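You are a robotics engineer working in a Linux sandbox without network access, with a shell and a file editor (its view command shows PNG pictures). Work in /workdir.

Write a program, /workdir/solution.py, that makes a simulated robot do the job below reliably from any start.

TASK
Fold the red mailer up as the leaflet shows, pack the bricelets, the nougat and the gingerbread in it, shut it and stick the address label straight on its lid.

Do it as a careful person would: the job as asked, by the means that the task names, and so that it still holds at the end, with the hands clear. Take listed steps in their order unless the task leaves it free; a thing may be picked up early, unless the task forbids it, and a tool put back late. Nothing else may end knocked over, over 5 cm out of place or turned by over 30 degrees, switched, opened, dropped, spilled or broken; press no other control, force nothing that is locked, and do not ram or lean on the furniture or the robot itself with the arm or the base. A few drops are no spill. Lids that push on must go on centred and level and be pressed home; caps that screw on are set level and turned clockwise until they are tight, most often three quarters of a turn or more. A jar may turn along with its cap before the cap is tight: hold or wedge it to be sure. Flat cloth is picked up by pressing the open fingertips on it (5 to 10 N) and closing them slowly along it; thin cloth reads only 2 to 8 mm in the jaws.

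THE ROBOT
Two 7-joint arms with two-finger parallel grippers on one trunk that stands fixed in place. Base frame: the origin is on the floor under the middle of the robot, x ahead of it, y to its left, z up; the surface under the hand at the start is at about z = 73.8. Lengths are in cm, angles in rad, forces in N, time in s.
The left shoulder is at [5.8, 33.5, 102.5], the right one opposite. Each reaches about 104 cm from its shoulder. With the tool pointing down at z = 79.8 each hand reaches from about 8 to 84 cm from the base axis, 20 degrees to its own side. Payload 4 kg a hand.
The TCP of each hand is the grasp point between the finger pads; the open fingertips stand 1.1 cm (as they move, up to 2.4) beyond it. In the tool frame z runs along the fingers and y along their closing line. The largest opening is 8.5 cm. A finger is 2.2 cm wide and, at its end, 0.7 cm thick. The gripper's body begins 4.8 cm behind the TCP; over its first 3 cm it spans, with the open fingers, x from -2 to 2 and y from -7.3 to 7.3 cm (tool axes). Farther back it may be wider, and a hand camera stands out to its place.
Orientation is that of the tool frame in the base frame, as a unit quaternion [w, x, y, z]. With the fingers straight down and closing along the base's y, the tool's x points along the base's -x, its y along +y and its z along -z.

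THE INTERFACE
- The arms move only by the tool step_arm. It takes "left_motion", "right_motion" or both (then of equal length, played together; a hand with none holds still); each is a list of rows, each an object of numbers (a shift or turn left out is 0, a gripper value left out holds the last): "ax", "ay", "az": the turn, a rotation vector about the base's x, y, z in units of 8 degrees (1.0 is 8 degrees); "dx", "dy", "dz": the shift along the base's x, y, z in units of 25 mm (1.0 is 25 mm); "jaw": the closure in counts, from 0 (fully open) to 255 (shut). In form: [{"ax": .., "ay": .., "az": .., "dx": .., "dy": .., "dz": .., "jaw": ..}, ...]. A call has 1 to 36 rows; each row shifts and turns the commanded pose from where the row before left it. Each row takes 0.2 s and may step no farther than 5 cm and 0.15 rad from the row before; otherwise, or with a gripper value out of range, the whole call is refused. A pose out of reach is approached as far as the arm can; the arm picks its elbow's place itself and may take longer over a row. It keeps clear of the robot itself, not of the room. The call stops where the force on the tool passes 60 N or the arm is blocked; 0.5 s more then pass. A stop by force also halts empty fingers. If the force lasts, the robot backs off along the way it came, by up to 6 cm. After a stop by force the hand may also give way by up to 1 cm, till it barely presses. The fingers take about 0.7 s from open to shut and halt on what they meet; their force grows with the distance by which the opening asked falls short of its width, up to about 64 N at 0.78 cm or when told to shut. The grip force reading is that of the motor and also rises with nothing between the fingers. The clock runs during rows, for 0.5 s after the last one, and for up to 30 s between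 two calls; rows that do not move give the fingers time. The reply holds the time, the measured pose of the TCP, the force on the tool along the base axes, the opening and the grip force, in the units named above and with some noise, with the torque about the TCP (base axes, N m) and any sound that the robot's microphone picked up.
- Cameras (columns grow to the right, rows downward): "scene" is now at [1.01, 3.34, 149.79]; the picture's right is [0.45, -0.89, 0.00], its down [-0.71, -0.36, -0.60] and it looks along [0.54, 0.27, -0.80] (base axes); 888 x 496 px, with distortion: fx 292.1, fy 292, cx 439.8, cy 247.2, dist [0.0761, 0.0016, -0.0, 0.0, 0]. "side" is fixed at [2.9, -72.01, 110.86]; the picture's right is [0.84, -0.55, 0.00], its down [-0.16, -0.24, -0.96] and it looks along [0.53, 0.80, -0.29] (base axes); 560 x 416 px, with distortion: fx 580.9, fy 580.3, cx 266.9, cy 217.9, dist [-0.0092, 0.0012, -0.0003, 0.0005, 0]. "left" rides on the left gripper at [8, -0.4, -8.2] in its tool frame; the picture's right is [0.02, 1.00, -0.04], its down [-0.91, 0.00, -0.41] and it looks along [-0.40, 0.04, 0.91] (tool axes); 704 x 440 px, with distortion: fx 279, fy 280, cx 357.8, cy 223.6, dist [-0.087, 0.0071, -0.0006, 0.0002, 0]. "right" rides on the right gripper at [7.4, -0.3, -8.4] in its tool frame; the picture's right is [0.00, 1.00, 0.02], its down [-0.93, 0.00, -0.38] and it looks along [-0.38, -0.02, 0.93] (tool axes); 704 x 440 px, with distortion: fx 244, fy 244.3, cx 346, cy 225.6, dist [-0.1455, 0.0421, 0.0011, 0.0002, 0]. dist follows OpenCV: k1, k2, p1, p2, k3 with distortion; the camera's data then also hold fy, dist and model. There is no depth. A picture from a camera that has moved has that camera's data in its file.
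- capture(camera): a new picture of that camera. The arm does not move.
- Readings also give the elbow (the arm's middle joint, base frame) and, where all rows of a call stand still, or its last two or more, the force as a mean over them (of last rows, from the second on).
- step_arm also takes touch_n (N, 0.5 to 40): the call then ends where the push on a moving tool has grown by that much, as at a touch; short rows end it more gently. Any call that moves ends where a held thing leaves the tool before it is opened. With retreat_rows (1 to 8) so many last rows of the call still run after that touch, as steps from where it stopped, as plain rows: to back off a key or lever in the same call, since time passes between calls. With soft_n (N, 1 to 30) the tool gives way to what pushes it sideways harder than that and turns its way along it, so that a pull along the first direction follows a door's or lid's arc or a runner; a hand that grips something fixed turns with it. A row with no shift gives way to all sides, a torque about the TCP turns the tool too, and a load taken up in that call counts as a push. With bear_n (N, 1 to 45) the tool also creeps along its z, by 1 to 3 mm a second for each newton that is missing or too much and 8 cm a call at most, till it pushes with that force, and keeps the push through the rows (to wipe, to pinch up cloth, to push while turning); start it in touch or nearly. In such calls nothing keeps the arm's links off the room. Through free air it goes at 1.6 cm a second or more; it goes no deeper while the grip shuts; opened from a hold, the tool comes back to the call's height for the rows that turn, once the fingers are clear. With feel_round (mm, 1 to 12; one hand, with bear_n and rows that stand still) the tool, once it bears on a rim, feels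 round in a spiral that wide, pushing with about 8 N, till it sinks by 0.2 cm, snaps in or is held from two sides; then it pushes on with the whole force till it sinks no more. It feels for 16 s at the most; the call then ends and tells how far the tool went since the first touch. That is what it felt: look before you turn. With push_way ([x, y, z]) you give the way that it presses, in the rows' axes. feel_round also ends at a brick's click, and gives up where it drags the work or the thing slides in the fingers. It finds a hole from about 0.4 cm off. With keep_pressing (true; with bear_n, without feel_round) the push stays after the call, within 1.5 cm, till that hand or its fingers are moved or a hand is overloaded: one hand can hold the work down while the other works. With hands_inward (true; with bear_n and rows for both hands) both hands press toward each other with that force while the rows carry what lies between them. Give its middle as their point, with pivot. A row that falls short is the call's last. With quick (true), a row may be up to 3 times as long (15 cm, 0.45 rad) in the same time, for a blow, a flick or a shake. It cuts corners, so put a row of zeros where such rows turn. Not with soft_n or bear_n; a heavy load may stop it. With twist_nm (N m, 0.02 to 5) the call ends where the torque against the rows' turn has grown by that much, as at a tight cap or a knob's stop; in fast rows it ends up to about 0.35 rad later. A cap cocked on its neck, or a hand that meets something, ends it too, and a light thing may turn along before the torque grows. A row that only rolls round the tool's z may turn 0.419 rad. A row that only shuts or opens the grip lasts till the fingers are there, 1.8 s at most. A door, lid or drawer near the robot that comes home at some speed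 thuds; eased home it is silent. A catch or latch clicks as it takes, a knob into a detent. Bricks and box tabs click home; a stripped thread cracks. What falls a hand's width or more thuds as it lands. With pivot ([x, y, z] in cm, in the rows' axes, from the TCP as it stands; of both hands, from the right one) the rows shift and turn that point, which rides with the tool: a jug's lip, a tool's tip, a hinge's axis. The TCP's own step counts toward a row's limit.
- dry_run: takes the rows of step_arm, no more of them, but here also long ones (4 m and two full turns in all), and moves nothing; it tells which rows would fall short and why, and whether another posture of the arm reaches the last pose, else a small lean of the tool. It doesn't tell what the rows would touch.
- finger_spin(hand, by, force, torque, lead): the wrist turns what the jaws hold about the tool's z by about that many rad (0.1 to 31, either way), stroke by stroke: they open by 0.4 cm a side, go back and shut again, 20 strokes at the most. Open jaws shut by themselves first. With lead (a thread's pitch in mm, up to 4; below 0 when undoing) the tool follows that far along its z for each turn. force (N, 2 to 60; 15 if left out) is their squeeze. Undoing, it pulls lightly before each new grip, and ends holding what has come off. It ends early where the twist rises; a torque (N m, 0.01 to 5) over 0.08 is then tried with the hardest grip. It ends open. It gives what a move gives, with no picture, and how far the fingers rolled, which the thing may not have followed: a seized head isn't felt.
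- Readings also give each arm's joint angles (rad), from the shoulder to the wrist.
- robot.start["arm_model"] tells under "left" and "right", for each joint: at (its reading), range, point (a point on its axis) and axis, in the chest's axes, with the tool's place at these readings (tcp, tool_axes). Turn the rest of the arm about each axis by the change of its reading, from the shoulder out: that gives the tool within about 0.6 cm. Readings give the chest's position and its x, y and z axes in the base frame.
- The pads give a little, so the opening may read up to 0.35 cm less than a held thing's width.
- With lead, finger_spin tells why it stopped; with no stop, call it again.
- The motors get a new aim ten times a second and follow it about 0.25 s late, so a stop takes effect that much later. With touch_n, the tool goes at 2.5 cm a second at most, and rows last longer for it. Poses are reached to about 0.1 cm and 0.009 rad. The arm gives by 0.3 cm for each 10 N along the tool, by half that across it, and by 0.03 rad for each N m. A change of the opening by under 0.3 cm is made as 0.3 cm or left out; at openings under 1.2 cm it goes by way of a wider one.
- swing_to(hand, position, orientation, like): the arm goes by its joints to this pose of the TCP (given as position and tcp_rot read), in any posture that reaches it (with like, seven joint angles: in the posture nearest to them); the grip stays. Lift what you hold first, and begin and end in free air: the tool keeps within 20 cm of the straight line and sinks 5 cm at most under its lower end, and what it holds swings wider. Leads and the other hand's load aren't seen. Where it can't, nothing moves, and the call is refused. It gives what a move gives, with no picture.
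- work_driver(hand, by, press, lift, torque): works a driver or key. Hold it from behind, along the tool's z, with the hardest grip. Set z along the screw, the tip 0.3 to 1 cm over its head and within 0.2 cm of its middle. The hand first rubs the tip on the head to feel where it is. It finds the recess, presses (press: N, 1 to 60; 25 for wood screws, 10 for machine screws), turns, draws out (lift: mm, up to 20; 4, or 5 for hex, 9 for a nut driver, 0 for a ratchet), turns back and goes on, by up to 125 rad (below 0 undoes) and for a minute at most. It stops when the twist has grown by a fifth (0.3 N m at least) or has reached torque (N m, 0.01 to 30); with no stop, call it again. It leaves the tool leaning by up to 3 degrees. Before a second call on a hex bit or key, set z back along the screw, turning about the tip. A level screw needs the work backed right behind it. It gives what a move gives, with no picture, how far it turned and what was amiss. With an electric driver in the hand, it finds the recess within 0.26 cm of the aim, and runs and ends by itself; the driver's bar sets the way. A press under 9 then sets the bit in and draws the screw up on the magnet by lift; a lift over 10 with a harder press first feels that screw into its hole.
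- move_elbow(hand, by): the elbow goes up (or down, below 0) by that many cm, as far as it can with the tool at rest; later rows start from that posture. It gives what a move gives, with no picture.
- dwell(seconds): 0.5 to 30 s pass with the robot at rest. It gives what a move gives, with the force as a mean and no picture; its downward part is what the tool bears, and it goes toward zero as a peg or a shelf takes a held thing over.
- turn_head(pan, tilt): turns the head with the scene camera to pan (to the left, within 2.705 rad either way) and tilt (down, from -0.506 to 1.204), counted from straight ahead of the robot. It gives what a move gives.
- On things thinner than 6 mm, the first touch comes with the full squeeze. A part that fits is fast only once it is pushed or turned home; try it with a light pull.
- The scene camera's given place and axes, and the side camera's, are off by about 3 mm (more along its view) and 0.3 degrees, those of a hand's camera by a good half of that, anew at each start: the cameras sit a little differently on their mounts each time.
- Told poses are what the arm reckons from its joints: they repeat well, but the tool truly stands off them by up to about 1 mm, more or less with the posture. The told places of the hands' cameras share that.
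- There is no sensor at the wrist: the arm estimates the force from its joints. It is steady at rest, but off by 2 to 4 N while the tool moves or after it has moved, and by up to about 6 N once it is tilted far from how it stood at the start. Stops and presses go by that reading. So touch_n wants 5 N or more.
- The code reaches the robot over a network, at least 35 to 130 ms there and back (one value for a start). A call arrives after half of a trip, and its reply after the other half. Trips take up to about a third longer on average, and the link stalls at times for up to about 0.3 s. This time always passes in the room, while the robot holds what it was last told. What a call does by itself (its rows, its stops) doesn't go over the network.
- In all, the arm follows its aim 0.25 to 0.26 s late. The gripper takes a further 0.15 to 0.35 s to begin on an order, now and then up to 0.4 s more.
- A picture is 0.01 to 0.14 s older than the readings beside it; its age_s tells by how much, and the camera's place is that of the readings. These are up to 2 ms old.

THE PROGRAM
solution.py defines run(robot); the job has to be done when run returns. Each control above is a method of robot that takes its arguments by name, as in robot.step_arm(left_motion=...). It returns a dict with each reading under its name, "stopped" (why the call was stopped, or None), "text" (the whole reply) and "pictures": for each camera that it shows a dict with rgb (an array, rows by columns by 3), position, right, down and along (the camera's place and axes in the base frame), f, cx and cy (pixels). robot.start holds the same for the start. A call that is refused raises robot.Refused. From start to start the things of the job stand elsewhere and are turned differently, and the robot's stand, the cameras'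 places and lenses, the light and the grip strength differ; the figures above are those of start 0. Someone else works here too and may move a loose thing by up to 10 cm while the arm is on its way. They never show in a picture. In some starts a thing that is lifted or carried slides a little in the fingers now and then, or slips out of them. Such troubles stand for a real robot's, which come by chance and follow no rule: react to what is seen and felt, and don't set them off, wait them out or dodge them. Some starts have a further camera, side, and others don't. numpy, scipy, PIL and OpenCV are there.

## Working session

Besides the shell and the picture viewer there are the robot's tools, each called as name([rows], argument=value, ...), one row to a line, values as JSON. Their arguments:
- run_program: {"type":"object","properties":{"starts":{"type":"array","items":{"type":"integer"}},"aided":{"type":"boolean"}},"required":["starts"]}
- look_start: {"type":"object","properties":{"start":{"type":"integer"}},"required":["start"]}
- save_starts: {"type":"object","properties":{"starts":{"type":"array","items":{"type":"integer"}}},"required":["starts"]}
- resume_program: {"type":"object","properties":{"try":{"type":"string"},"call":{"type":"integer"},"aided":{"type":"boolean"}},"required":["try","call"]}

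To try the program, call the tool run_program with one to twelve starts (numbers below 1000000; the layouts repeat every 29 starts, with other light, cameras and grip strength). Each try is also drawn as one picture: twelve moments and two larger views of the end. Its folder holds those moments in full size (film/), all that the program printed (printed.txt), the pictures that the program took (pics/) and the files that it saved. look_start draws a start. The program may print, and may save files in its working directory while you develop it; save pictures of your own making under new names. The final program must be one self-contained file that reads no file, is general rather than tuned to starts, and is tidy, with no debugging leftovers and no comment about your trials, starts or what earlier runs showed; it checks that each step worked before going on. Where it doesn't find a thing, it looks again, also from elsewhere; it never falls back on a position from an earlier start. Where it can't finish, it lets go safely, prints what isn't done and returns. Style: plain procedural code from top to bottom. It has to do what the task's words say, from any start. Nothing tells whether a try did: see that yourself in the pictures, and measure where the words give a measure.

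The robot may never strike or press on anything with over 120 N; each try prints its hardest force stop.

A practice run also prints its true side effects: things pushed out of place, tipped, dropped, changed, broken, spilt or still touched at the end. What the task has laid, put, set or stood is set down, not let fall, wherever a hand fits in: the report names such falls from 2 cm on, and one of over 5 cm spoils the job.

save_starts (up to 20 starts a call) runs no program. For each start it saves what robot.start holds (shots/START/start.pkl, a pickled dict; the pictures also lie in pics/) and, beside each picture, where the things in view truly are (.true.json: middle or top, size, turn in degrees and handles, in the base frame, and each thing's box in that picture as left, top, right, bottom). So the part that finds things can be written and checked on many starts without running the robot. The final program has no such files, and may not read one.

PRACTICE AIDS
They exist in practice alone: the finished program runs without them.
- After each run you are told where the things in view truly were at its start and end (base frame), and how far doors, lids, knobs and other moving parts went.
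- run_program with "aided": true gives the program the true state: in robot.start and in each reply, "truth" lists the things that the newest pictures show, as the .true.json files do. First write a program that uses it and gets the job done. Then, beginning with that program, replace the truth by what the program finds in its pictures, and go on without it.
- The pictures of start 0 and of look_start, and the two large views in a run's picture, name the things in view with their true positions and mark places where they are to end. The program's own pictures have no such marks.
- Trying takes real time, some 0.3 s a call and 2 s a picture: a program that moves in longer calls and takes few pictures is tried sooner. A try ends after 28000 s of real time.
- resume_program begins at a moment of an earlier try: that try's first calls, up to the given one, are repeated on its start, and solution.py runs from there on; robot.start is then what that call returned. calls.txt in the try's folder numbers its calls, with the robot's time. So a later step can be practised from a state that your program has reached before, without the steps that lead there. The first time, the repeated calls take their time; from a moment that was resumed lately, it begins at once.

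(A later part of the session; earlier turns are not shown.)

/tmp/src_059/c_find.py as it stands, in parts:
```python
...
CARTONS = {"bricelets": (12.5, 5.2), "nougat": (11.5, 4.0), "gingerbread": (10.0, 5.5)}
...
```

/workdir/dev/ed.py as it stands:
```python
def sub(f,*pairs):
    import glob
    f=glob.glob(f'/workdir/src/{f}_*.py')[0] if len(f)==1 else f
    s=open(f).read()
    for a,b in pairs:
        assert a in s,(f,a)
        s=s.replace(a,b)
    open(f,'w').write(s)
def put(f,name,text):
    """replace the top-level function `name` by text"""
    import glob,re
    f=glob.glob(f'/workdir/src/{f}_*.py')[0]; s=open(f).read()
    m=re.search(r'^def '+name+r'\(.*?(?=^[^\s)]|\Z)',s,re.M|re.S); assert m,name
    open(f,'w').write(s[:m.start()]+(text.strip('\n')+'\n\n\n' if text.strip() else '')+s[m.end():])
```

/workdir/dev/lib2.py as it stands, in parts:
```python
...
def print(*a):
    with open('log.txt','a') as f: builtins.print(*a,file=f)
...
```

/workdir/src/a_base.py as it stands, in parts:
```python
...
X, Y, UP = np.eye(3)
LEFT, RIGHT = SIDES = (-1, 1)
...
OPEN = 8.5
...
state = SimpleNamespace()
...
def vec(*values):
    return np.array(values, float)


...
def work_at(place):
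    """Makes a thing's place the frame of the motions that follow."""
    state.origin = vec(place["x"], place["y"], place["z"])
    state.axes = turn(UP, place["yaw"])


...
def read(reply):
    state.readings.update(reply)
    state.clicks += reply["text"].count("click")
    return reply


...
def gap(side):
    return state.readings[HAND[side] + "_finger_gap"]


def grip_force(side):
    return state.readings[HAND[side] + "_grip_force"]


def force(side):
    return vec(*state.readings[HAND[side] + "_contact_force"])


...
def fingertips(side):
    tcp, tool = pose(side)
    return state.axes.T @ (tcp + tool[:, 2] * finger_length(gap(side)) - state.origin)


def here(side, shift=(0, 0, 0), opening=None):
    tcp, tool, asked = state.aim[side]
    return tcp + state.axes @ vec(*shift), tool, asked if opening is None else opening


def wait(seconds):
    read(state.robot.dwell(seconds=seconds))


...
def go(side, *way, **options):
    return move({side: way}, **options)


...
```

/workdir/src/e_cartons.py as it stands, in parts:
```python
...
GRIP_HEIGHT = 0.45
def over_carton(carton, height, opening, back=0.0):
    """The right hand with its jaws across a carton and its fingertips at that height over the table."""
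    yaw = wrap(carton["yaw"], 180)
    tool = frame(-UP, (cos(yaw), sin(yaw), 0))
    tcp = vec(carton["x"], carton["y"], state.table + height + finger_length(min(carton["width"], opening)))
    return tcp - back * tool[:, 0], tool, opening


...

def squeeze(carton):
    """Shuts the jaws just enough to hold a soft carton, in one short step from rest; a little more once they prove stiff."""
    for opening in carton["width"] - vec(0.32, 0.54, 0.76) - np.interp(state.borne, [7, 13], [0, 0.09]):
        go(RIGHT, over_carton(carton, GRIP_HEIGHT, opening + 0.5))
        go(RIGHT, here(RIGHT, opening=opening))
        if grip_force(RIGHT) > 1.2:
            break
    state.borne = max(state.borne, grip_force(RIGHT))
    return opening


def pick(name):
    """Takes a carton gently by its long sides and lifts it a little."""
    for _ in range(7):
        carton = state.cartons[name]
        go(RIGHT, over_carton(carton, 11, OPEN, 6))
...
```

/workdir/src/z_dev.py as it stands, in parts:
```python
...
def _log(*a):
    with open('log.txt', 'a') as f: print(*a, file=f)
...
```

```bash
cd /workdir && cat dev/grips; for r in 054 058 059; do dev/grips $r; done | cut -c1-230
```

```text
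#!/usr/bin/env python3
import sys,re,glob
for f in sorted(glob.glob(f'/workdir/runs/{sys.argv[1]}_*/log.txt')):
    print(f.split('start')[1][:-8],end=':'); last=None
    for l in open(f):
        if l[:4] in('=bri','=nou','=gin'):
            m=re.search(r'\[\S+ (\S+),',l); last=l[1]+(m[1] if m else '')
        elif ' squeeze:' in l:
            if last: print(' |',last,end=' '); last=None
            print(re.search(r'g(\S+/\S+)',l)[1].replace('/0.0','').replace('/0.1',''),end=' ')
        elif 'heard' in l and 'click' not in l: print('<'+l[6:].strip()+'>',end=' ')
        elif 'peel_label' in l and 0<float(re.search(r' g(\S+)/',l)[1])+.01<0.5: print('L'+re.search(r' g(\S+/\S+)',l)[1],end=' ')
    print()
31: | b5.2 5.45 5.05/5.6  | n3.9 4.12 3.53/6.9  | b5.2 5.41 5.05/6.0  | n3.9 4.09 3.60/1.7  | g6.0 6.11 5.78/8.2 L0.03/71.3 L0.03/71.7 
32: | b5.2 5.44 5.16/7.3  | g5.7 5.92 5.64/12.4  | b5.2 5.40 5.16/8.8  | n3.7 3.72 3.64/17.3  | g5.7 5.84 5.64/12.3 L0.32/0.0 L0.28/0.1 L0.04/35.8 L0.00/33.9 
34: | n3.9 4.03/0.2 3.83/15.1  | b5.2 5.39 5.16/11.6  | n3.9 4.09 3.83/13.2  | g5.5 5.68 5.48/15.2 L0.32/0.1 L0.23/0.1 L0.03/56.0 L0.03/56.3 
35: | b5.2 5.44 5.17/5.8  | n3.8 3.99/0.2 3.76/7.8  | g5.6 5.80 5.56/8.3 L0.32/0.1 L0.21/0.0 L0.04/28.4 L0.04/28.3 
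36: | g5.4 5.72 5.36/6.2  | b5.2 5.40 5.12/10.4  | n3.9 4.16 3.80/8.2  | g5.4 5.72 5.28/21.7 <heard: crack>  | g5.4 5.80 5.20 5.48 5.00 5.28 4.88/7.4 L0.28/0.1 L0.04/22.7 L0.04/22.8 
37:
39: | b5.2 5.45 5.05/7.4  | n3.9 4.12 3.73/7.4  | g5.6 5.80 5.45/8.9 L0.20/0.2 L0.25/0.5 L0.05/83.9 L0.05/84.7 
40: | n3.9 4.12 3.79/14.5  | b5.2 5.40 5.12/15.4  | n3.9 4.12 3.79/20.8  | g5.9 6.01 5.75/18.7 L0.28/0.1 L0.20/0.0 L0.04/84.7 L0.04/84.8 
58: | b5.2 5.43 5.13/8.4  | n3.8 3.93 3.69/11.6  | g5.2 5.37 5.13/13.4  | b5.2 5.37 5.13/10.4  | n3.8 3.87 3.63/13.8  | g5.2 5.31 5.13/14.4 L0.15/1.1 L0.15/0.3 L0.03/44.3 L0.03/44.1 
59: | b5.2 5.43 5.07/15.5  | n3.8 3.81 3.56/12.5  | g5.2 5.32 5.07/23.1  | b5.2 5.32 4.96/8.2  | n3.8 3.84 3.56/10.6  | g5.2 5.35 5.07/19.6 L0.36/0.0 L0.28/0.0 L0.03/61.9 L0.03/61.8 
60: | b5.2 5.47 5.11/5.9  | n3.9 4.18 3.67/3.2  | b5.2 5.44 5.08/20.6  | b5.2 5.40 5.04/5.6  | n3.9 4.03 3.67/5.9  | g6.0 6.12 5.83/9.9 L0.32/0.0 L0.29/0.0 L0.04/50.6 L0.04/50.8 
62: | n4.3 4.52/0.2 4.12/9.1  | g5.4 5.39 5.25/17.9  | b5.2 5.31 5.08/11.6  | n4.3 4.35 4.12/8.7  | g5.4 5.57 5.28/8.4 L0.20/0.1 L0.23/0.0 L0.03/35.9 L0.17/35.4 
64:
66: | b5.2 5.43 5.07/8.7  | n4.0 4.20 3.84/7.9  | g5.5 5.64 5.40/10.6 L0.24/0.0 L0.03/33.0 L0.03/32.2 
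67: | g5.1 5.32 5.05/6.4 
69: | n3.9 4.08 3.80/6.8  | b5.2 5.49 5.12/5.3  | n3.9 4.11 3.85/5.5  | g5.9 6.11 5.80/5.2 L0.21/0.0 L0.23/0.0 L0.05/25.1 L0.05/25.3 
12: | n4.1 4.29 3.95/9.2  | b5.2 5.41 5.12/9.9  | n4.1 4.24 3.95/11.6  | g5.5 5.64 5.41/15.6 L0.29/0.1 L0.21/0.1 L0.05/52.2 L0.05/52.3 
13: | b5.2 5.35 5.11/6.1  | n4.0 4.23 3.88/7.2 
14: | b5.2 5.35 5.12/8.6  | g5.3 5.45 5.15/8.3 
15: | b5.2 5.43 5.04/6.2  | n3.8 3.93 3.52/5.3  | g5.1 5.24 4.91/10.1 L0.33/0.0 L0.23/0.1 L0.04/56.0 L0.04/55.9 
16: | b5.2 5.43 4.89 <heard: crack> 5.19 4.68 5.01 4.47  | b5.2 5.37 4.95 5.25 4.68 4.95 4.44/0.2  | b5.2 5.43 4.92/0.2 5.25 4.71 5.04 4.44  | b5.2 5.43 4.92 5.25 4.71 5.04 4.44  | b5.2 5.43 4.95 5.25 4.65 4.95 4.44 
17:
18: | g5.3 5.53 5.28/15.7  | b5.2 5.35 5.11/22.8  | n3.8 3.92 3.71/24.1  | g5.3 5.53/0.2 5.28/17.5 L0.24/0.1 L0.28/0.1 L0.03/76.4 L0.03/76.6 
67: | g5.1 5.24 5.02/9.5  | b5.2 5.40 5.17/6.9  | n4.2 4.29 4.03/11.3  | g5.1 5.24 5.02/10.3 L0.23/0.2 L0.04/10.9 L0.04/10.6 
```

```bash
cd /workdir && cat > src/x_exp.py <<'EOF'
def make_room():
    import random
    work_at(state.box); rnd = random.Random(3)
    def now(): return f"{gap(RIGHT):.2f}/{grip_force(RIGHT):.1f}" + ('C' if 'crack' in state.readings['text'] else '') + ('L' if 'left the tool' in state.readings['text'] else '')
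    for name in CARTONS:
        try: s = pick(name)
        except Trouble: continue
        W = s['width']; first = now()
        go(RIGHT, over_carton(s, 0.45, state.aim[RIGHT][2]))
        W = min(W, gap(RIGHT) + 0.06)
        _log('FIRST', name, f"{s['width']:.2f}", first)
        def wp(g, h=0.45): return over_carton({**s, 'width': W}, h, g)
        for k in range(64):
            d, mode = 0.15, rnd.choice('pfftt' + 'w' * (k < 20))
            G = W - d + 0.55; A = W - d; tr = []
            t = state.readings['t']
            if mode == 'f':
                go(RIGHT, wp(min(OPEN, W + 3), 0.55))
                go(RIGHT, wp(A))
            elif mode == 't':
                go(RIGHT, here(RIGHT, opening=G))
                go(RIGHT, wp(G, -1.0), step=0.5)
                go(RIGHT, here(RIGHT, opening=A)); tr.append(f't{now()}z{force(RIGHT)[2]:.0f}')
                go(RIGHT, wp(A))
            elif mode == 'w':
                go(RIGHT, here(RIGHT, opening=G)); go(RIGHT, wp(G, 2.1)); go(RIGHT, here(RIGHT, opening=A))
                hit = go(RIGHT, wp(A), step=0.25, touch_n=10); tr.append(f'w{fingertips(RIGHT)[2]:.2f}z{force(RIGHT)[2]:.0f}')
            else:
                go(RIGHT, wp(G)); go(RIGHT, here(RIGHT, opening=A))
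            F, sh = grip_force(RIGHT), gap(RIGHT) - A; tr.append(now())
            wait(0.5); F2, sh2 = grip_force(RIGHT), gap(RIGHT) - A; tr.append(now())
            _log('EXP', name[0], mode, f"{A:.2f} {sh:.2f} {F:.1f} {sh2:.2f} {F2:.1f}", *tr)
            if F2 < 0.5 and mode != 'w' and abs(sh2) < 0.2: W -= 0.12
        go(RIGHT, here(RIGHT, opening=W + 1.2)); go(RIGHT, here(RIGHT, (0, 0, 9)))


EOF
dev/mk 1
```

```text
(no output)
```

run_program(starts=[16,60,31,15], aided=true)

```text
start 16: the program ran to its end; ended at 848 s after 698 calls; force stops 0; side effects: gp wafers broken; gp nougat broken; gp ginger broken; picture: runs/062_start16/film.png
truly, at the start (base frame, cm): red mailer middle [46.7, 7.6, 73.2], turned -76.0 degrees; bricelets middle [46.1, -25.6, 73.9], turned -32.0 degrees; red mailer inside top [47.1, 7.7, 73.3], turned -76.0 degrees; nougat middle [57.0, -32.5, 73.8], turned 102.0 degrees; gingerbread middle [67.1, -28.4, 73.9], turned 165.0 degrees; address label middle [47.2, 43.8, 80.6], turned -97.0 degrees; red mailer right inner wall middle [51.6, -12.4, 73.2], turned to 0.0 degrees (shut 90.0, open 0.0); red mailer right wall top middle [50.7, -8.7, 73.2], turned to 0.0 degrees (shut 90.0, open 0.0); red mailer left outer wall middle [43.6, 20.1, 73.2], turned to -0.0 degrees (shut 90.0, open 0.0); red mailer left front ear middle [34.9, 16.7, 73.2], turned to -0.0 degrees (shut 90.0, open 0.0); red mailer front wall middle [37.5, 5.3, 73.2], turned to 0.0 degrees (shut 90.0, open 0.0); red mailer left wall top middle [42.7, 23.9, 73.2], turned to 0.0 degrees (shut 90.0, open 0.0); red mailer right outer wall middle [49.8, -5.0, 73.2], turned to -0.0 degrees (shut 90.0, open 0.0); red mailer left back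 ear middle [52.9, 21.1, 73.2], turned to 0.0 degrees (shut 90.0, open 0.0); red mailer back wall middle [55.9, 9.8, 73.2], turned to -0.0 degrees (shut 90.0, open 0.0); red mailer right front ear middle [40.4, -6.0, 73.2], turned to -0.0 degrees (shut 90.0, open 0.0)
truly, at the end (base frame, cm): red mailer middle [46.7, 7.6, 73.2], turned -76.0 degrees; bricelets middle [45.2, -25.8, 73.9], turned -32.0 degrees; red mailer inside top [47.1, 7.6, 73.3], turned -76.0 degrees; nougat middle [53.5, -33.3, 73.8], turned 102.0 degrees; gingerbread middle [67.1, -29.0, 73.9], turned 165.0 degrees; address label middle [47.2, 43.8, 80.6], turned -97.0 degrees; red mailer right inner wall middle [51.6, -12.4, 73.2], turned to -0.0 degrees (shut 90.0, open 0.0); label feeder middle [50.9, 43.4, 76.8], turned -97.0 degrees; red mailer right wall top middle [50.7, -8.7, 73.2], turned to -0.0 degrees (shut 90.0, open 0.0); red mailer left inner wall middle [41.8, 27.5, 73.2], turned to -0.0 degrees (shut 90.0, open 0.0); red mailer left back ear middle [52.9, 21.1, 73.2], turned to 0.0 degrees (shut 90.0, open 0.0); red mailer left wall top middle [42.7, 23.8, 73.2], turned to -0.0 degrees (shut 90.0, open 0.0); red mailer left outer wall middle [43.6, 20.1, 73.2], turned to 0.0 degrees (shut 90.0, open 0.0); red mailer right back ear middle [58.5, -1.6, 73.2], turned to 0.0 degrees (shut 90.0, open 0.0); red mailer left lid wing middle [62.3, 23.0, 73.2], turned to 0.0 degrees (shut 90.0, open 0.0); red mailer right outer wall middle [49.8, -5.0, 73.2], turned to 0.0 degrees (shut 90.0, open 0.0)
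truly, parts that move: red mailer right inner wall turns from 90 (shut) to 0 (open) degrees: 0 at the start, 0 to 0 on the way, -0 at the end; red mailer right wall top turns from 90 (shut) to 0 (open) degrees: 0 at the start, 0 to 0 on the way, -0 at the end; red mailer left outer wall turns from 90 (shut) to 0 (open) degrees: -0 at the start, -0 to -0 on the way, 0 at the end; red mailer left front ear turns from 90 (shut) to 0 (open) degrees: -0 at the start, -0 to -0 on the way, 0 at the end; red mailer front wall turns from 90 (shut) to 0 (open) degrees: 0 at the start, 0 to 0 on the way, 0 at the end; red mailer left wall top turns from 90 (shut) to 0 (open) degrees: 0 at the start, 0 to 0 on the way, -0 at the end; red mailer right outer wall turns from 90 (shut) to 0 (open) degrees: -0 at the start, -0 to -0 on the way, 0 at the end; red mailer left back ear turns from 90 (shut) to 0 (open) degrees: 0 at the start, 0 to 0 on the way, 0 at the end
The mailer is folded, packed, shut and labelled.

start 60: the program ran to its end; ended at 1014 s after 841 calls; force stops 0; side effects: gp wafers broken; gp nougat broken; gp ginger broken; picture: runs/062_start60/film.png
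truly, at the start (base frame, cm): red mailer middle [49.1, -9.3, 75.0], turned -109.0 degrees; bricelets middle [42.6, -31.4, 76.0], turned 1.0 degrees; red mailer inside top [49.5, -9.4, 75.1], turned -109.0 degrees; nougat middle [59.8, -35.7, 75.7], turned 103.0 degrees; gingerbread middle [70.1, -37.6, 75.7], turned -128.0 degrees; address label middle [47.0, 33.5, 82.4], turned -98.0 degrees; red mailer left front ear middle [44.1, 4.8, 75.0], turned to -0.0 degrees (shut 90.0, open 0.0); red mailer front wall middle [40.2, -6.3, 75.0], turned to 0.0 degrees (shut 90.0, open 0.0); red mailer left outer wall middle [53.3, 2.9, 75.0], turned to 0.0 degrees (shut 90.0, open 0.0); red mailer left wall top middle [54.5, 6.6, 75.0], turned to -0.0 degrees (shut 90.0, open 0.0); red mailer left inner wall middle [55.7, 10.1, 75.0], turned to -0.0 degrees (shut 90.0, open 0.0); red mailer right inner wall middle [42.4, -28.8, 75.0], turned to -0.1 degrees (shut 90.0, open 0.0); red mailer right front ear middle [36.5, -17.4, 75.0], turned to 0.0 degrees (shut 90.0, open 0.0); red mailer right wall top middle [43.7, -25.2, 75.0], turned to -0.1 degrees (shut 90.0, open 0.0); red mailer right back ear middle [54.1, -23.4, 75.0], turned to 0.0 degrees (shut 90.0, open 0.0); red mailer right outer wall middle [44.9, -21.6, 75.0], turned to 0.1 degrees (shut 90.0, open 0.0)
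truly, at the end (base frame, cm): red mailer middle [49.0, -12.5, 75.0], turned -106.0 degrees; bricelets middle [41.6, -30.9, 76.0], turned 2.0 degrees; red mailer inside top [49.4, -12.7, 75.1], turned -106.0 degrees; nougat middle [59.2, -35.5, 75.7], turned 103.0 degrees; gingerbread middle [69.2, -37.9, 75.7], turned -128.0 degrees; address label middle [47.0, 33.5, 82.4], turned -98.0 degrees; red mailer right lid wing middle [64.1, -28.6, 75.0], turned to 0.0 degrees (shut 90.0, open 0.0); label feeder middle [50.7, 33.0, 78.7], turned -98.0 degrees; red mailer tuck flap middle [75.8, -20.2, 75.0], turned to -0.0 degrees (shut 90.0, open 0.0); red mailer right back ear middle [54.7, -26.4, 75.0], turned to 0.0 degrees (shut 90.0, open 0.0); red mailer lid middle [67.1, -17.7, 75.0], turned to 0.0 degrees (shut 90.0, open 0.0); red mailer back wall middle [58.1, -15.2, 75.0], turned to -0.0 degrees (shut 90.0, open 0.0); red mailer right wall top middle [44.4, -28.7, 75.0], turned to 0.0 degrees (shut 90.0, open 0.0); red mailer right inner wall middle [43.4, -32.3, 75.0], turned to 0.0 degrees (shut 90.0, open 0.0); red mailer right outer wall middle [45.5, -25.0, 75.0], turned to -0.0 degrees (shut 90.0, open 0.0); red mailer left lid wing middle [70.3, -7.0, 75.0], turned to 0.0 degrees (shut 90.0, open 0.0)
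truly, parts that move: red mailer left front ear turns from 90 (shut) to 0 (open) degrees: -0 at the start, -0 to -0 on the way, 0 at the end; red mailer front wall turns from 90 (shut) to 0 (open) degrees: 0 at the start, 0 to 0.1 on the way, 0.1 at the end; red mailer left outer wall turns from 90 (shut) to 0 (open) degrees: 0 at the start, 0 to 0 on the way, 0 at the end; red mailer left wall top turns from 90 (shut) to 0 (open) degrees: -0 at the start, -0 to -0 on the way, -0 at the end; red mailer left inner wall turns from 90 (shut) to 0 (open) degrees: -0 at the start, -0 to -0 on the way, -0 at the end; red mailer right inner wall turns from 90 (shut) to 0 (open) degrees: -0.1 at the start, -0.1 to 0.4 on the way, 0 at the end; red mailer right front ear turns from 90 (shut) to 0 (open) degrees: 0 at the start, 0 to 0 on the way, 0 at the end; red mailer right wall top turns from 90 (shut) to 0 (open) degrees: -0.1 at the start, -0.4 to -0 on the way, 0 at the end
The mailer is folded, packed, shut and labelled.

start 31: the program ran to its end; ended at 843 s after 698 calls; force stops 0; side effects: gp wafers broken; gp nougat broken; gp ginger broken; picture: runs/062_start31/film.png
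truly, at the start (base frame, cm): red mailer middle [49.1, -9.3, 75.0], turned -109.0 degrees; bricelets middle [42.6, -31.4, 76.0], turned 1.0 degrees; red mailer inside top [49.5, -9.4, 75.1], turned -109.0 degrees; nougat middle [59.8, -35.7, 75.7], turned 103.0 degrees; gingerbread middle [70.1, -37.6, 75.7], turned -128.0 degrees; address label middle [47.0, 33.5, 82.4], turned -98.0 degrees; red mailer left front ear middle [44.1, 4.8, 75.0], turned to -0.0 degrees (shut 90.0, open 0.0); red mailer right inner wall middle [42.4, -28.8, 75.0], turned to -0.1 degrees (shut 90.0, open 0.0); red mailer left outer wall middle [53.3, 2.9, 75.0], turned to 0.0 degrees (shut 90.0, open 0.0); red mailer left wall top middle [54.5, 6.6, 75.0], turned to -0.0 degrees (shut 90.0, open 0.0); red mailer left inner wall middle [55.7, 10.1, 75.0], turned to -0.0 degrees (shut 90.0, open 0.0); red mailer right wall top middle [43.7, -25.2, 75.0], turned to -0.1 degrees (shut 90.0, open 0.0); red mailer front wall middle [40.2, -6.3, 75.0], turned to 0.0 degrees (shut 90.0, open 0.0); red mailer right outer wall middle [44.9, -21.6, 75.0], turned to 0.1 degrees (shut 90.0, open 0.0); red mailer right back ear middle [54.1, -23.4, 75.0], turned to 0.0 degrees (shut 90.0, open 0.0); red mailer left back ear middle [61.7, -1.2, 75.0], turned to -0.0 degrees (shut 90.0, open 0.0)
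truly, at the end (base frame, cm): red mailer middle [49.1, -9.3, 75.0], turned -109.0 degrees; bricelets middle [42.4, -28.6, 76.0], turned 0.0 degrees; red mailer inside top [49.5, -9.4, 75.1], turned -109.0 degrees; nougat middle [59.2, -35.5, 75.7], turned 103.0 degrees; gingerbread middle [69.5, -37.6, 75.7], turned -128.0 degrees; address label middle [47.0, 33.5, 82.4], turned -98.0 degrees; red mailer right lid wing middle [63.3, -26.0, 75.0], turned to 0.0 degrees (shut 90.0, open 0.0); label feeder middle [50.7, 33.0, 78.7], turned -98.0 degrees; red mailer tuck flap middle [75.4, -18.3, 75.0], turned to -0.0 degrees (shut 90.0, open 0.0); red mailer right back ear middle [54.1, -23.4, 75.0], turned to 0.0 degrees (shut 90.0, open 0.0); red mailer lid middle [66.9, -15.4, 75.0], turned to 0.0 degrees (shut 90.0, open 0.0); red mailer back wall middle [58.0, -12.4, 75.0], turned to -0.0 degrees (shut 90.0, open 0.0); red mailer right inner wall middle [42.4, -28.8, 75.0], turned to 0.0 degrees (shut 90.0, open 0.0); red mailer right wall top middle [43.7, -25.2, 75.0], turned to -0.0 degrees (shut 90.0, open 0.0); red mailer right outer wall middle [44.9, -21.6, 75.0], turned to 0.0 degrees (shut 90.0, open 0.0); red mailer left inner wall middle [55.7, 10.2, 75.0], turned to -0.0 degrees (shut 90.0, open 0.0)
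truly, parts that move: red mailer left front ear turns from 90 (shut) to 0 (open) degrees: -0 at the start, -0 to -0 on the way, -0 at the end; red mailer right inner wall turns from 90 (shut) to 0 (open) degrees: -0.1 at the start, -0.1 to 0.1 on the way, 0 at the end; red mailer left outer wall turns from 90 (shut) to 0 (open) degrees: 0 at the start, 0 to 0 on the way, 0 at the end; red mailer left wall top turns from 90 (shut) to 0 (open) degrees: -0 at the start, -0 to -0 on the way, -0 at the end; red mailer left inner wall turns from 90 (shut) to 0 (open) degrees: -0 at the start, -0 to -0 on the way, -0 at the end; red mailer right wall top turns from 90 (shut) to 0 (open) degrees: -0.1 at the start, -0.1 to -0 on the way, -0 at the end; red mailer front wall turns from 90 (shut) to 0 (open) degrees: 0 at the start, 0 to 0 on the way, 0 at the end; red mailer right outer wall turns from 90 (shut) to 0 (open) degrees: 0.1 at the start, -0 to 0.1 on the way, 0 at the end
The mailer is folded, packed, shut and labelled.

start 15: the program ran to its end; ended at 829 s after 698 calls; force stops 0; side effects: gp wafers broken; gp nougat broken; gp ginger broken; picture: runs/062_start15/film.png
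truly, at the start (base frame, cm): red mailer middle [49.5, -10.7, 73.6], turned -118.0 degrees; bricelets middle [40.4, -52.2, 74.3], turned 169.0 degrees; red mailer inside top [49.9, -10.9, 73.7], turned -118.0 degrees; nougat middle [49.9, -43.7, 74.3], turned -85.0 degrees; gingerbread middle [59.2, -52.5, 74.3], turned 116.0 degrees; address label middle [52.9, 27.4, 81.0], turned -116.0 degrees; red mailer front wall middle [41.2, -6.3, 73.6], turned to 0.0 degrees (shut 90.0, open 0.0); red mailer left front ear middle [46.8, 4.0, 73.6], turned to -0.0 degrees (shut 90.0, open 0.0); red mailer left outer wall middle [55.6, 0.7, 73.6], turned to -0.0 degrees (shut 90.0, open 0.0); red mailer right front ear middle [35.9, -16.7, 73.6], turned to -0.0 degrees (shut 90.0, open 0.0); red mailer left wall top middle [57.4, 4.1, 73.6], turned to 0.0 degrees (shut 90.0, open 0.0); red mailer left inner wall middle [59.2, 7.4, 73.6], turned to 0.0 degrees (shut 90.0, open 0.0); red mailer right lid wing middle [60.9, -29.5, 73.6], turned to 0.0 degrees (shut 90.0, open 0.0); red mailer right outer wall middle [43.5, -22.2, 73.6], turned to -0.0 degrees (shut 90.0, open 0.0); red mailer left back ear middle [63.2, -4.7, 73.6], turned to 0.0 degrees (shut 90.0, open 0.0); red mailer back wall middle [57.9, -15.2, 73.6], turned to -0.0 degrees (shut 90.0, open 0.0)
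truly, at the end (base frame, cm): red mailer middle [49.5, -10.7, 73.6], turned -118.0 degrees; bricelets middle [40.2, -53.3, 74.3], turned 169.0 degrees; red mailer inside top [49.9, -10.9, 73.7], turned -118.0 degrees; nougat middle [49.4, -43.4, 74.3], turned -85.0 degrees; gingerbread middle [58.6, -52.6, 74.3], turned 116.0 degrees; address label middle [52.9, 27.4, 81.0], turned -116.0 degrees; label feeder middle [56.3, 25.8, 77.2], turned -116.0 degrees; red mailer right lid wing middle [60.9, -29.5, 73.6], turned to 0.0 degrees (shut 90.0, open 0.0); red mailer right back ear middle [52.3, -25.4, 73.6], turned to 0.0 degrees (shut 90.0, open 0.0); red mailer right inner wall middle [39.9, -28.9, 73.6], turned to 0.0 degrees (shut 90.0, open 0.0); red mailer right wall top middle [41.7, -25.6, 73.6], turned to 0.0 degrees (shut 90.0, open 0.0); red mailer tuck flap middle [74.1, -23.8, 73.6], turned to -0.0 degrees (shut 90.0, open 0.0); red mailer lid middle [66.2, -19.5, 73.6], turned to 0.0 degrees (shut 90.0, open 0.0); red mailer right outer wall middle [43.5, -22.2, 73.6], turned to -0.0 degrees (shut 90.0, open 0.0); cylinder holder middle [60.3, -58.6, 57.9], turned -96.0 degrees; corroded cylinder middle [73.2, -61.2, 59.3], turned -83.0 degrees
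truly, parts that move: red mailer front wall turns from 90 (shut) to 0 (open) degrees: 0 at the start, 0 to 0 on the way, 0 at the end; red mailer left front ear turns from 90 (shut) to 0 (open) degrees: -0 at the start, -0 to -0 on the way, -0 at the end; red mailer left outer wall turns from 90 (shut) to 0 (open) degrees: -0 at the start, -0 to -0 on the way, -0 at the end; red mailer right front ear turns from 90 (shut) to 0 (open) degrees: -0 at the start, -0 to -0 on the way, -0 at the end; red mailer left wall top turns from 90 (shut) to 0 (open) degrees: 0 at the start, 0 to 0 on the way, 0 at the end; red mailer left inner wall turns from 90 (shut) to 0 (open) degrees: 0 at the start, 0 to 0 on the way, 0 at the end; red mailer right lid wing turns from 90 (shut) to 0 (open) degrees: 0 at the start, 0 to 0 on the way, 0 at the end; red mailer right outer wall turns from 90 (shut) to 0 (open) degrees: -0 at the start, -0 to -0 on the way, -0 at the end
The mailer is folded, packed, shut and labelled.
```

```bash
cd /workdir && python3 - <<'EOF'
import collections,re
tot=collections.Counter(); ev=collections.Counter(); con=collections.Counter()
for s in (16,60,31,15):
    L=[l.split() for l in open(f'runs/062_start{s}/log.txt') if l.startswith(('EXP','FIRST'))]
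    out=[]
    for r in L:
        if r[0]=='FIRST': out.append('['+' '.join(r[1:])+']'); continue
        m=r[2]; sh,F,sh2,F2=map(float,r[4:8])
        e=any((f>110*max(x,0)+5) or x>.4 or x<-.09 for x,f in((sh,F),(sh2,F2))) or 'L' in ''.join(r[8:])
        tot[m]+=1; ev[m]+=e; con[m]+=(F2>0.5 or e)
        if e: out.append(m)
    print(s,' '.join(out))
for m in tot: print(m,ev[m],con[m],tot[m])
EOF
grep -h "^EXP . w" runs/062_start{16,31}/log.txt | cut -c5- | head -16; grep -h "^EXP . t" runs/062_start{16,15}/log.txt | cut -c5- | sed -n '1,8p;80,86p'
```

```text
16 [bricelets 5.24 5.01/4.0] f t t t t t t t t t t t t t t t t t t t t t t t [gingerbread 5.63 5.31/5.9] f t t t t t t t t t t t t t t t
60 [bricelets 5.23 5.11/10.1] t t t t t t t t t t t t t f t t t [nougat 3.96 3.74/7.5] p f t t t t t t p t p t t t t t t t t t t t [gingerbread 5.98 5.83/9.6] t t t t t t t t f t t t t t t t t t t t t t t t t
31 [nougat 3.82 3.40/7.8] t t t t t t t t t t t t t t t t t t t t t t t t t t t t t t [gingerbread 5.93 5.68/8.6] p t f t t t t t t t p t t t t t t t t t t
15 [nougat 3.77 3.48/6.3] f t t t t t t t t t t t t t t t t t t f t f f t t t [gingerbread 5.13 4.88/9.4] t t t t t p t t t t t t t t t t t p t t t t
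f 10 143 191
t 186 237 239
w 0 11 41
p 7 72 105
b w 4.92 0.03 0.0 0.03 0.1 w0.40z1 4.95/0.0 4.95/0.1
b w 4.80 0.00 0.1 0.00 0.2 w1.53z1 4.80/0.1 4.80/0.2
g w 5.22 0.06 0.1 0.06 0.7 w1.63z3 5.28/0.1 5.28/0.7
g w 4.98 -0.03 0.0 -0.03 0.1 w0.47z2 4.95/0.0 4.95/0.1
g w 4.98 -0.03 0.1 -0.03 0.0 w0.42z0 4.95/0.1 4.95/0.0
g w 4.86 0.03 0.1 0.03 0.1 w0.42z0 4.89/0.1 4.89/0.1
g w 4.50 -0.03 0.3 -0.03 0.6 w1.65z2 4.47/0.3 4.47/0.6
g w 4.50 -0.03 0.1 -0.03 0.1 w1.64z1 4.47/0.1 4.47/0.1
g w 4.50 0.03 1.6 0.06 1.2 w0.56z3 4.53/1.6 4.56/1.2
n w 2.95 0.02 0.6 0.02 0.4 w0.38z1 2.97/0.6 2.97/0.4
n w 2.59 -0.02 0.6 -0.02 0.5 w1.53z2 2.57/0.6 2.57/0.5
g w 5.55 0.09 0.2 0.09 0.0 w1.49z1 5.64/0.2 5.64/0.0
g w 5.55 0.09 0.4 0.09 0.6 w1.44z1 5.64/0.4 5.64/0.6
g w 5.55 -0.04 0.2 -0.04 0.3 w1.48z1 5.51/0.2 5.51/0.3
g w 5.55 0.06 0.9 0.06 0.4 w1.47z3 5.61/0.9 5.61/0.4
g w 4.95 -0.03 0.0 -0.03 0.0 w0.34z-1 4.92/0.0 4.92/0.0
b t 4.92 0.00 1.4 0.00 1.9 t4.92/0.9Lz-0 4.92/1.4 4.92/1.9
b t 4.92 -0.03 3.9 -0.03 3.5 t4.89/6.8z22 4.89/3.9 4.89/3.5
b t 4.92 -0.03 2.3 -0.03 2.5 t4.95/7.3z22 4.89/2.3 4.89/2.5
b t 4.92 -0.03 2.2 -0.03 2.4 t4.89/1.7Lz0 4.89/2.2 4.89/2.4
b t 4.92 -0.09 5.0 -0.09 4.9 t4.92/10.2z21 4.83/5.0 4.83/4.9
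b t 4.92 -0.03 3.2 -0.03 3.1 t4.92/9.2z22 4.89/3.2 4.89/3.1
b t 4.80 -0.03 5.8 -0.03 4.8 t4.71/5.5CLz1 4.77/5.8 4.77/4.8
b t 4.80 0.00 1.9 0.00 1.9 t4.80/1.7Lz1 4.80/1.9 4.80/1.9
n t 1.71 0.08 7.5 0.08 6.7 t1.79/7.4z22 1.79/7.5 1.79/6.7
n t 1.71 0.08 6.4 0.08 6.3 t2.31/5.2z20 1.79/6.4 1.79/6.3
n t 1.71 0.08 8.2 0.08 8.9 t1.79/8.6z22 1.79/8.2 1.79/8.9
n t 1.71 0.08 6.7 0.08 7.0 t1.85/8.9z21 1.79/6.7 1.79/7.0
n t 1.71 0.08 13.8 0.97 0.1 t2.72/0.9z18 1.79/13.8L 2.68/0.1
n t 1.71 0.05 40.5 0.08 5.9 t2.72/4.1z19 1.76/40.5 1.79/5.9
n t 1.71 0.08 6.0 0.08 6.4 t1.79/5.6z22 1.79/6.0 1.79/6.4
```

```bash
cd /workdir && python3 - <<'EOF'
s=open('src/x_exp.py').read()
a=s.index("            if mode == 'f':"); b=s.index("            F, sh = grip_force")
s=s[:a]+'''            go(RIGHT, wp(G, 0.5))
            up = {'u': [0, 0.1], 'v': [0, 0.22], 'o': [0, 0, 0.15], 'd': [0.22, 0]}[mode]
            go(RIGHT, *[wp(A + e, 0.48 - 0.02 * i) for i, e in enumerate(up)])
'''+s[b:]
s=s.replace("rnd.choice('pfftt' + 'w' * (k < 20))","rnd.choice('uuvvod')").replace("range(64)","range(80)").replace("mode != 'w'","mode in 'ud'")
open('src/x_exp.py','w').write(s)
EOF
dev/mk 1
```

```text
(no output)
```

run_program(starts=[16,60], aided=true)

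```text
start 16: the program ran to its end; ended at 1049 s after 797 calls; force stops 0; side effects: gp wafers broken; gp nougat broken; gp ginger broken; picture: runs/063_start16/film.png
truly, at the start (base frame, cm): red mailer middle [46.7, 7.6, 73.2], turned -76.0 degrees; bricelets middle [46.1, -25.6, 73.9], turned -32.0 degrees; red mailer inside top [47.1, 7.7, 73.3], turned -76.0 degrees; nougat middle [57.0, -32.5, 73.8], turned 102.0 degrees; gingerbread middle [67.1, -28.4, 73.9], turned 165.0 degrees; address label middle [47.2, 43.8, 80.6], turned -97.0 degrees; red mailer right inner wall middle [51.6, -12.4, 73.2], turned to 0.0 degrees (shut 90.0, open 0.0); red mailer right wall top middle [50.7, -8.7, 73.2], turned to 0.0 degrees (shut 90.0, open 0.0); red mailer left outer wall middle [43.6, 20.1, 73.2], turned to -0.0 degrees (shut 90.0, open 0.0); red mailer left front ear middle [34.9, 16.7, 73.2], turned to -0.0 degrees (shut 90.0, open 0.0); red mailer front wall middle [37.5, 5.3, 73.2], turned to 0.0 degrees (shut 90.0, open 0.0); red mailer left wall top middle [42.7, 23.9, 73.2], turned to 0.0 degrees (shut 90.0, open 0.0); red mailer right outer wall middle [49.8, -5.0, 73.2], turned to -0.0 degrees (shut 90.0, open 0.0); red mailer left back ear middle [52.9, 21.1, 73.2], turned to 0.0 degrees (shut 90.0, open 0.0); red mailer back wall middle [55.9, 9.8, 73.2], turned to -0.0 degrees (shut 90.0, open 0.0); red mailer right front ear middle [40.4, -6.0, 73.2], turned to -0.0 degrees (shut 90.0, open 0.0)
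truly, at the end (base frame, cm): red mailer middle [46.7, 7.6, 73.2], turned -76.0 degrees; bricelets middle [45.6, -26.0, 73.9], turned -32.0 degrees; red mailer inside top [47.1, 7.6, 73.3], turned -76.0 degrees; nougat middle [56.5, -32.9, 73.8], turned 102.0 degrees; gingerbread middle [66.8, -28.9, 73.9], turned 165.0 degrees; address label middle [47.2, 43.8, 80.6], turned -97.0 degrees; red mailer right inner wall middle [51.6, -12.4, 73.2], turned to 0.0 degrees (shut 90.0, open 0.0); label feeder middle [50.9, 43.4, 76.8], turned -97.0 degrees; red mailer right wall top middle [50.7, -8.7, 73.2], turned to 0.0 degrees (shut 90.0, open 0.0); red mailer left inner wall middle [41.8, 27.5, 73.2], turned to 0.0 degrees (shut 90.0, open 0.0); red mailer left back ear middle [52.9, 21.1, 73.2], turned to 0.0 degrees (shut 90.0, open 0.0); red mailer left wall top middle [42.7, 23.9, 73.2], turned to 0.0 degrees (shut 90.0, open 0.0); red mailer left outer wall middle [43.6, 20.1, 73.2], turned to -0.0 degrees (shut 90.0, open 0.0); red mailer right back ear middle [58.5, -1.6, 73.2], turned to 0.0 degrees (shut 90.0, open 0.0); red mailer left lid wing middle [62.3, 23.0, 73.2], turned to 0.0 degrees (shut 90.0, open 0.0); red mailer right outer wall middle [49.8, -5.0, 73.2], turned to -0.0 degrees (shut 90.0, open 0.0)
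truly, parts that move: red mailer right inner wall turns from 90 (shut) to 0 (open) degrees: 0 at the start, 0 to 0 on the way, 0 at the end; red mailer right wall top turns from 90 (shut) to 0 (open) degrees: 0 at the start, 0 to 0 on the way, 0 at the end; red mailer left outer wall turns from 90 (shut) to 0 (open) degrees: -0 at the start, -0 to -0 on the way, -0 at the end; red mailer left front ear turns from 90 (shut) to 0 (open) degrees: -0 at the start, -0 to -0 on the way, 0 at the end; red mailer front wall turns from 90 (shut) to 0 (open) degrees: 0 at the start, 0 to 0 on the way, 0 at the end; red mailer left wall top turns from 90 (shut) to 0 (open) degrees: 0 at the start, 0 to 0 on the way, 0 at the end; red mailer right outer wall turns from 90 (shut) to 0 (open) degrees: -0 at the start, -0 to -0 on the way, -0 at the end; red mailer left back ear turns from 90 (shut) to 0 (open) degrees: 0 at the start, 0 to 0 on the way, 0 at the end
The mailer is folded, packed, shut and labelled.

start 60: the program ran to its end; ended at 941 s after 797 calls; force stops 0; side effects: gp wafers broken; picture: runs/063_start60/film.png
truly, at the start (base frame, cm): red mailer middle [49.1, -9.3, 75.0], turned -109.0 degrees; bricelets middle [42.6, -31.4, 76.0], turned 1.0 degrees; red mailer inside top [49.5, -9.4, 75.1], turned -109.0 degrees; nougat middle [59.8, -35.7, 75.7], turned 103.0 degrees; gingerbread middle [70.1, -37.6, 75.7], turned -128.0 degrees; address label middle [47.0, 33.5, 82.4], turned -98.0 degrees; red mailer left front ear middle [44.1, 4.8, 75.0], turned to -0.0 degrees (shut 90.0, open 0.0); red mailer front wall middle [40.2, -6.3, 75.0], turned to 0.0 degrees (shut 90.0, open 0.0); red mailer left outer wall middle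 [53.3, 2.9, 75.0], turned to 0.0 degrees (shut 90.0, open 0.0); red mailer left wall top middle [54.5, 6.6, 75.0], turned to -0.0 degrees (shut 90.0, open 0.0); red mailer left inner wall middle [55.7, 10.1, 75.0], turned to -0.0 degrees (shut 90.0, open 0.0); red mailer right inner wall middle [42.4, -28.8, 75.0], turned to -0.1 degrees (shut 90.0, open 0.0); red mailer right front ear middle [36.5, -17.4, 75.0], turned to 0.0 degrees (shut 90.0, open 0.0); red mailer right wall top middle [43.7, -25.2, 75.0], turned to -0.1 degrees (shut 90.0, open 0.0); red mailer right back ear middle [54.1, -23.4, 75.0], turned to 0.0 degrees (shut 90.0, open 0.0); red mailer right outer wall middle [44.9, -21.6, 75.0], turned to 0.1 degrees (shut 90.0, open 0.0)
truly, at the end (base frame, cm): red mailer middle [49.0, -9.2, 75.0], turned -109.0 degrees; bricelets middle [42.1, -30.9, 76.0], turned 2.0 degrees; red mailer inside top [49.4, -9.3, 75.1], turned -109.0 degrees; nougat middle [59.2, -35.7, 75.7], turned 102.0 degrees; gingerbread middle [69.7, -37.3, 75.7], turned -129.0 degrees; address label middle [47.0, 33.5, 82.4], turned -98.0 degrees; red mailer right lid wing middle [63.1, -26.0, 75.0], turned to 0.0 degrees (shut 90.0, open 0.0); label feeder middle [50.7, 33.0, 78.7], turned -98.0 degrees; red mailer tuck flap middle [75.3, -18.3, 75.0], turned to -0.0 degrees (shut 90.0, open 0.0); red mailer right back ear middle [53.9, -23.3, 75.0], turned to 0.0 degrees (shut 90.0, open 0.0); red mailer lid middle [66.7, -15.4, 75.0], turned to 0.0 degrees (shut 90.0, open 0.0); red mailer back wall middle [57.9, -12.3, 75.0], turned to -0.0 degrees (shut 90.0, open 0.0); red mailer right inner wall middle [42.2, -28.6, 75.0], turned to 0.0 degrees (shut 90.0, open 0.0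); red mailer right wall top middle [43.5, -25.0, 75.0], turned to -0.0 degrees (shut 90.0, open 0.0); red mailer right outer wall middle [44.7, -21.4, 75.0], turned to 0.0 degrees (shut 90.0, open 0.0); red mailer left inner wall middle [55.7, 10.2, 75.0], turned to -0.0 degrees (shut 90.0, open 0.0)
truly, parts that move: red mailer left front ear turns from 90 (shut) to 0 (open) degrees: -0 at the start, -0 to -0 on the way, 0 at the end; red mailer front wall turns from 90 (shut) to 0 (open) degrees: 0 at the start, 0 to 0.1 on the way, 0.1 at the end; red mailer left outer wall turns from 90 (shut) to 0 (open) degrees: 0 at the start, 0 to 0 on the way, 0 at the end; red mailer left wall top turns from 90 (shut) to 0 (open) degrees: -0 at the start, -0 to -0 on the way, -0 at the end; red mailer left inner wall turns from 90 (shut) to 0 (open) degrees: -0 at the start, -0 to -0 on the way, -0 at the end; red mailer right inner wall turns from 90 (shut) to 0 (open) degrees: -0.1 at the start, -0.1 to 0.1 on the way, 0 at the end; red mailer right front ear turns from 90 (shut) to 0 (open) degrees: 0 at the start, 0 to 0 on the way, 0 at the end; red mailer right wall top turns from 90 (shut) to 0 (open) degrees: -0.1 at the start, -0.1 to -0 on the way, -0 at the end
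The mailer is folded, packed, shut and labelled.
```

```bash
cd /workdir && cat > dev/ev.py <<'EOF'
import collections,re,sys,glob
import numpy as np
for f in sorted(glob.glob(f'/workdir/runs/{sys.argv[1]}_*/log.txt')):
    L=[l.split() for l in open(f) if l.startswith(('EXP','FIRST'))]
    out=[]; D=collections.defaultdict(list)
    for r in L:
        if r[0]=='FIRST': out.append('['+' '.join(r[1:])+']'); continue
        m=r[2]; sh,F,sh2,F2=map(float,r[4:8])
        e=any((f>110*max(x,0)+5) or x>.4 or x<-.09 for x,f in((sh,F),(sh2,F2))) or 'L' in ''.join(r[8:]) or 'C' in ''.join(r[8:])
        D[m].append((e,F2>0.5,sh2,F2))
    print(f[-18:-8],' '.join(out))
    for m,v in sorted(D.items()):
        v=np.array(v,float); ok=v[v[:,0]==0]
        print('  ',m,'events',int(v[:,0].sum()),'contact',int(v[:,1].sum()),'of',len(v),'sh',np.percentile(ok[:,2],[10,50,90]).round(2),'F',np.percentile(ok[:,3],[10,50,90]).round(1))
EOF
python3 dev/ev.py 063; grep -h "^EXP b" runs/063_start16/log.txt | head -30 | awk '{printf "%s %s %s %s | ", $3,$4,$9,$10; if (NR%5==0) print ""}'; grep -h "^EXP b" runs/063_start60/log.txt | awk '{printf "%s %s %s | ", $3,$4,$10; if (NR%8==0) print ""}'
```

```text
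63_start16 [bricelets 5.16 4.92/4.6] [nougat 3.78 3.51/5.0] [gingerbread 5.62 5.43/5.3]
   d events 4 contact 33 of 42 sh [-0.01  0.06  0.09] F [0.1 2.  4.3]
   o events 0 contact 40 of 48 sh [0.02 0.06 0.09] F [0.1 2.1 4. ]
   u events 2 contact 54 of 65 sh [0.03 0.06 0.09] F [0.3 1.5 3.5]
   v events 0 contact 21 of 85 sh [0.06 0.3  0.33] F [0.  0.1 1.6]
63_start60 [bricelets 5.25 5.65/1.7CL] [nougat 3.98 3.74/8.2] [gingerbread 6.04 5.83/9.9]
   d events 0 contact 40 of 42 sh [0.13 0.16 0.22] F [5.3 5.9 9. ]
   o events 0 contact 44 of 48 sh [0.08 0.16 0.23] F [3.9 5.9 7.6]
   u events 0 contact 61 of 65 sh [0.13 0.16 0.23] F [5.2 5.8 6.8]
   v events 0 contact 82 of 85 sh [0.14 0.17 0.23] F [5.3 5.9 9.6]
u 4.83 5.04/0.1C 5.04/0.1 | o 4.83 4.83/0.8 4.83/0.5 | o 4.83 4.83/0.4 4.83/0.3 | u 4.83 4.83/0.3 4.83/0.3 | v 4.71 4.80/2.3 4.80/2.7 | 
o 4.71 4.77/4.7 4.77/4.0 | v 4.71 5.07/0.3 5.07/0.1 | d 4.71 4.77/4.1 4.77/3.6 | o 4.71 4.80/3.1 4.77/2.9 | u 4.71 4.80/2.0 4.80/1.5 | 
o 4.71 4.77/3.8 4.77/3.6 | u 4.71 4.80/2.9 4.80/2.8 | v 4.71 4.80/1.5 4.80/1.7 | v 4.71 5.04/0.1 5.04/0.0 | o 4.71 4.80/2.5 4.80/2.6 | 
u 4.71 4.80/1.2 4.80/1.9 | u 4.71 4.77/2.8 4.77/3.2 | d 4.71 4.80/2.6 4.80/2.3 | v 4.71 4.80/1.4 4.80/2.1 | o 4.71 4.77/3.3 4.77/4.0 | 
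o 4.71 4.80/2.7 4.80/2.5 | v 4.71 4.80/1.5 4.80/1.4 | v 4.71 5.04/0.0 5.04/0.1 | d 4.71 4.80/2.6 4.80/2.2 | u 4.71 4.80/1.7 4.80/1.5 | 
u 4.71 4.77/3.4 4.77/3.7 | d 4.71 4.80/2.1 4.80/1.8 | u 4.71 4.80/1.6 4.80/1.3 | o 4.71 4.77/3.9 4.77/3.4 | v 4.71 5.04/0.1 5.07/0.0 | 
u 4.91 4.90/0.1 | o 4.79 4.79/0.0 | o 4.79 4.79/0.0 | u 4.79 4.79/0.0 | v 4.67 5.00/0.0 | o 4.67 4.68/0.0 | v 4.67 4.97/0.1 | d 4.67 4.68/0.1 | 
o 4.55 4.61/1.0 | u 4.55 4.61/0.5 | o 4.55 4.61/0.1 | u 4.55 4.61/0.1 | v 4.43 4.57/5.9 | v 4.43 4.57/5.5 | o 4.43 4.57/5.6 | u 4.43 4.57/5.2 | 
u 4.43 4.57/5.9 | d 4.43 4.57/6.2 | v 4.43 4.57/5.7 | o 4.43 4.57/5.4 | o 4.43 4.57/5.9 | v 4.43 4.57/5.8 | v 4.43 4.57/5.2 | d 4.43 4.57/6.3 | 
u 4.43 4.57/6.3 | u 4.43 4.57/5.7 | d 4.43 4.57/6.0 | u 4.43 4.57/5.4 | o 4.43 4.57/5.9 | v 4.43 4.57/5.6 | d 4.43 4.57/5.8 | u 4.43 4.57/6.1 | 
d 4.43 4.57/5.7 | u 4.43 4.57/5.9 | u 4.43 4.57/5.6 | o 4.43 4.57/5.5 | u 4.43 4.57/5.5 | v 4.43 4.57/5.2 | u 4.43 4.57/5.7 | v 4.43 4.57/5.7 | 
v 4.43 4.57/6.1 | o 4.43 4.57/5.9 | d 4.43 4.57/5.6 | v 4.43 4.57/5.9 | d 4.43 4.61/0.1 | v 4.31 4.54/9.4 | v 4.31 4.54/11.1 | d 4.31 4.46/10.8 | 
o 4.31 4.54/7.4 | v 4.31 4.54/10.2 | u 4.31 4.54/7.2 | v 4.31 4.54/10.0 | u 4.31 4.54/6.6 | u 4.31 4.54/10.2 | u 4.31 4.54/7.8 | v 4.31 4.54/10.5 | 
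u 4.31 4.54/6.9 | v 4.31 4.54/10.2 | d 4.31 4.54/7.4 | v 4.31 4.54/10.0 | d 4.31 4.54/6.9 | v 4.31 4.54/10.3 | v 4.31 4.54/7.6 | o 4.31 4.54/10.5 | 
v 4.31 4.54/7.6 | o 4.31 4.54/10.1 | v 4.31 4.54/7.1 | o 4.31 4.54/9.8 | o 4.31 4.54/7.7 | v 4.31 4.54/10.4 | o 4.31 4.54/7.5 | u 4.31 4.54/9.5 | 
v 4.31 4.54/7.4 | d 4.31 4.54/10.4 | u 4.31 4.54/6.9 | v 4.31 4.54/9.8 | o 4.31 4.54/7.1 | d 4.31 4.54/9.4 | d 4.31 4.54/10.2 | u 4.31 4.54/7.9 | 
```

```bash
cd /workdir && mv src/x_exp.py dev/x_exp063.py && python3 - <<'EOF'
import sys; sys.path.insert(0,'dev')
from ed import *
put('e','squeeze','''def squeeze(carton):
    """Shuts the jaws just enough to hold a soft carton, a little more once the cartons prove stiff.

    The last opening asked is about the one at which the jaws halt, so that they do not drive on from there.
    """
    for width in carton["width"] - vec(0, 0.22, 0.44):
        opening = width - np.interp(state.borne, [7, 13], [0.32, 0.39])
        go(RIGHT, over_carton(carton, GRIP_HEIGHT + 0.06, opening + 0.55))
        go(RIGHT, here(RIGHT, -0.03 * UP, opening), here(RIGHT, -0.06 * UP, width - 0.14))
        wait(0.5)
        if grip_force(RIGHT) > 1.2:
            break
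    state.borne = max(state.borne, grip_force(RIGHT))
    return gap(RIGHT) - 0.03
''')
EOF
dev/mk; python3 dev/sim.py 0 2>&1 | tail -3
```

```text
(no output)
```

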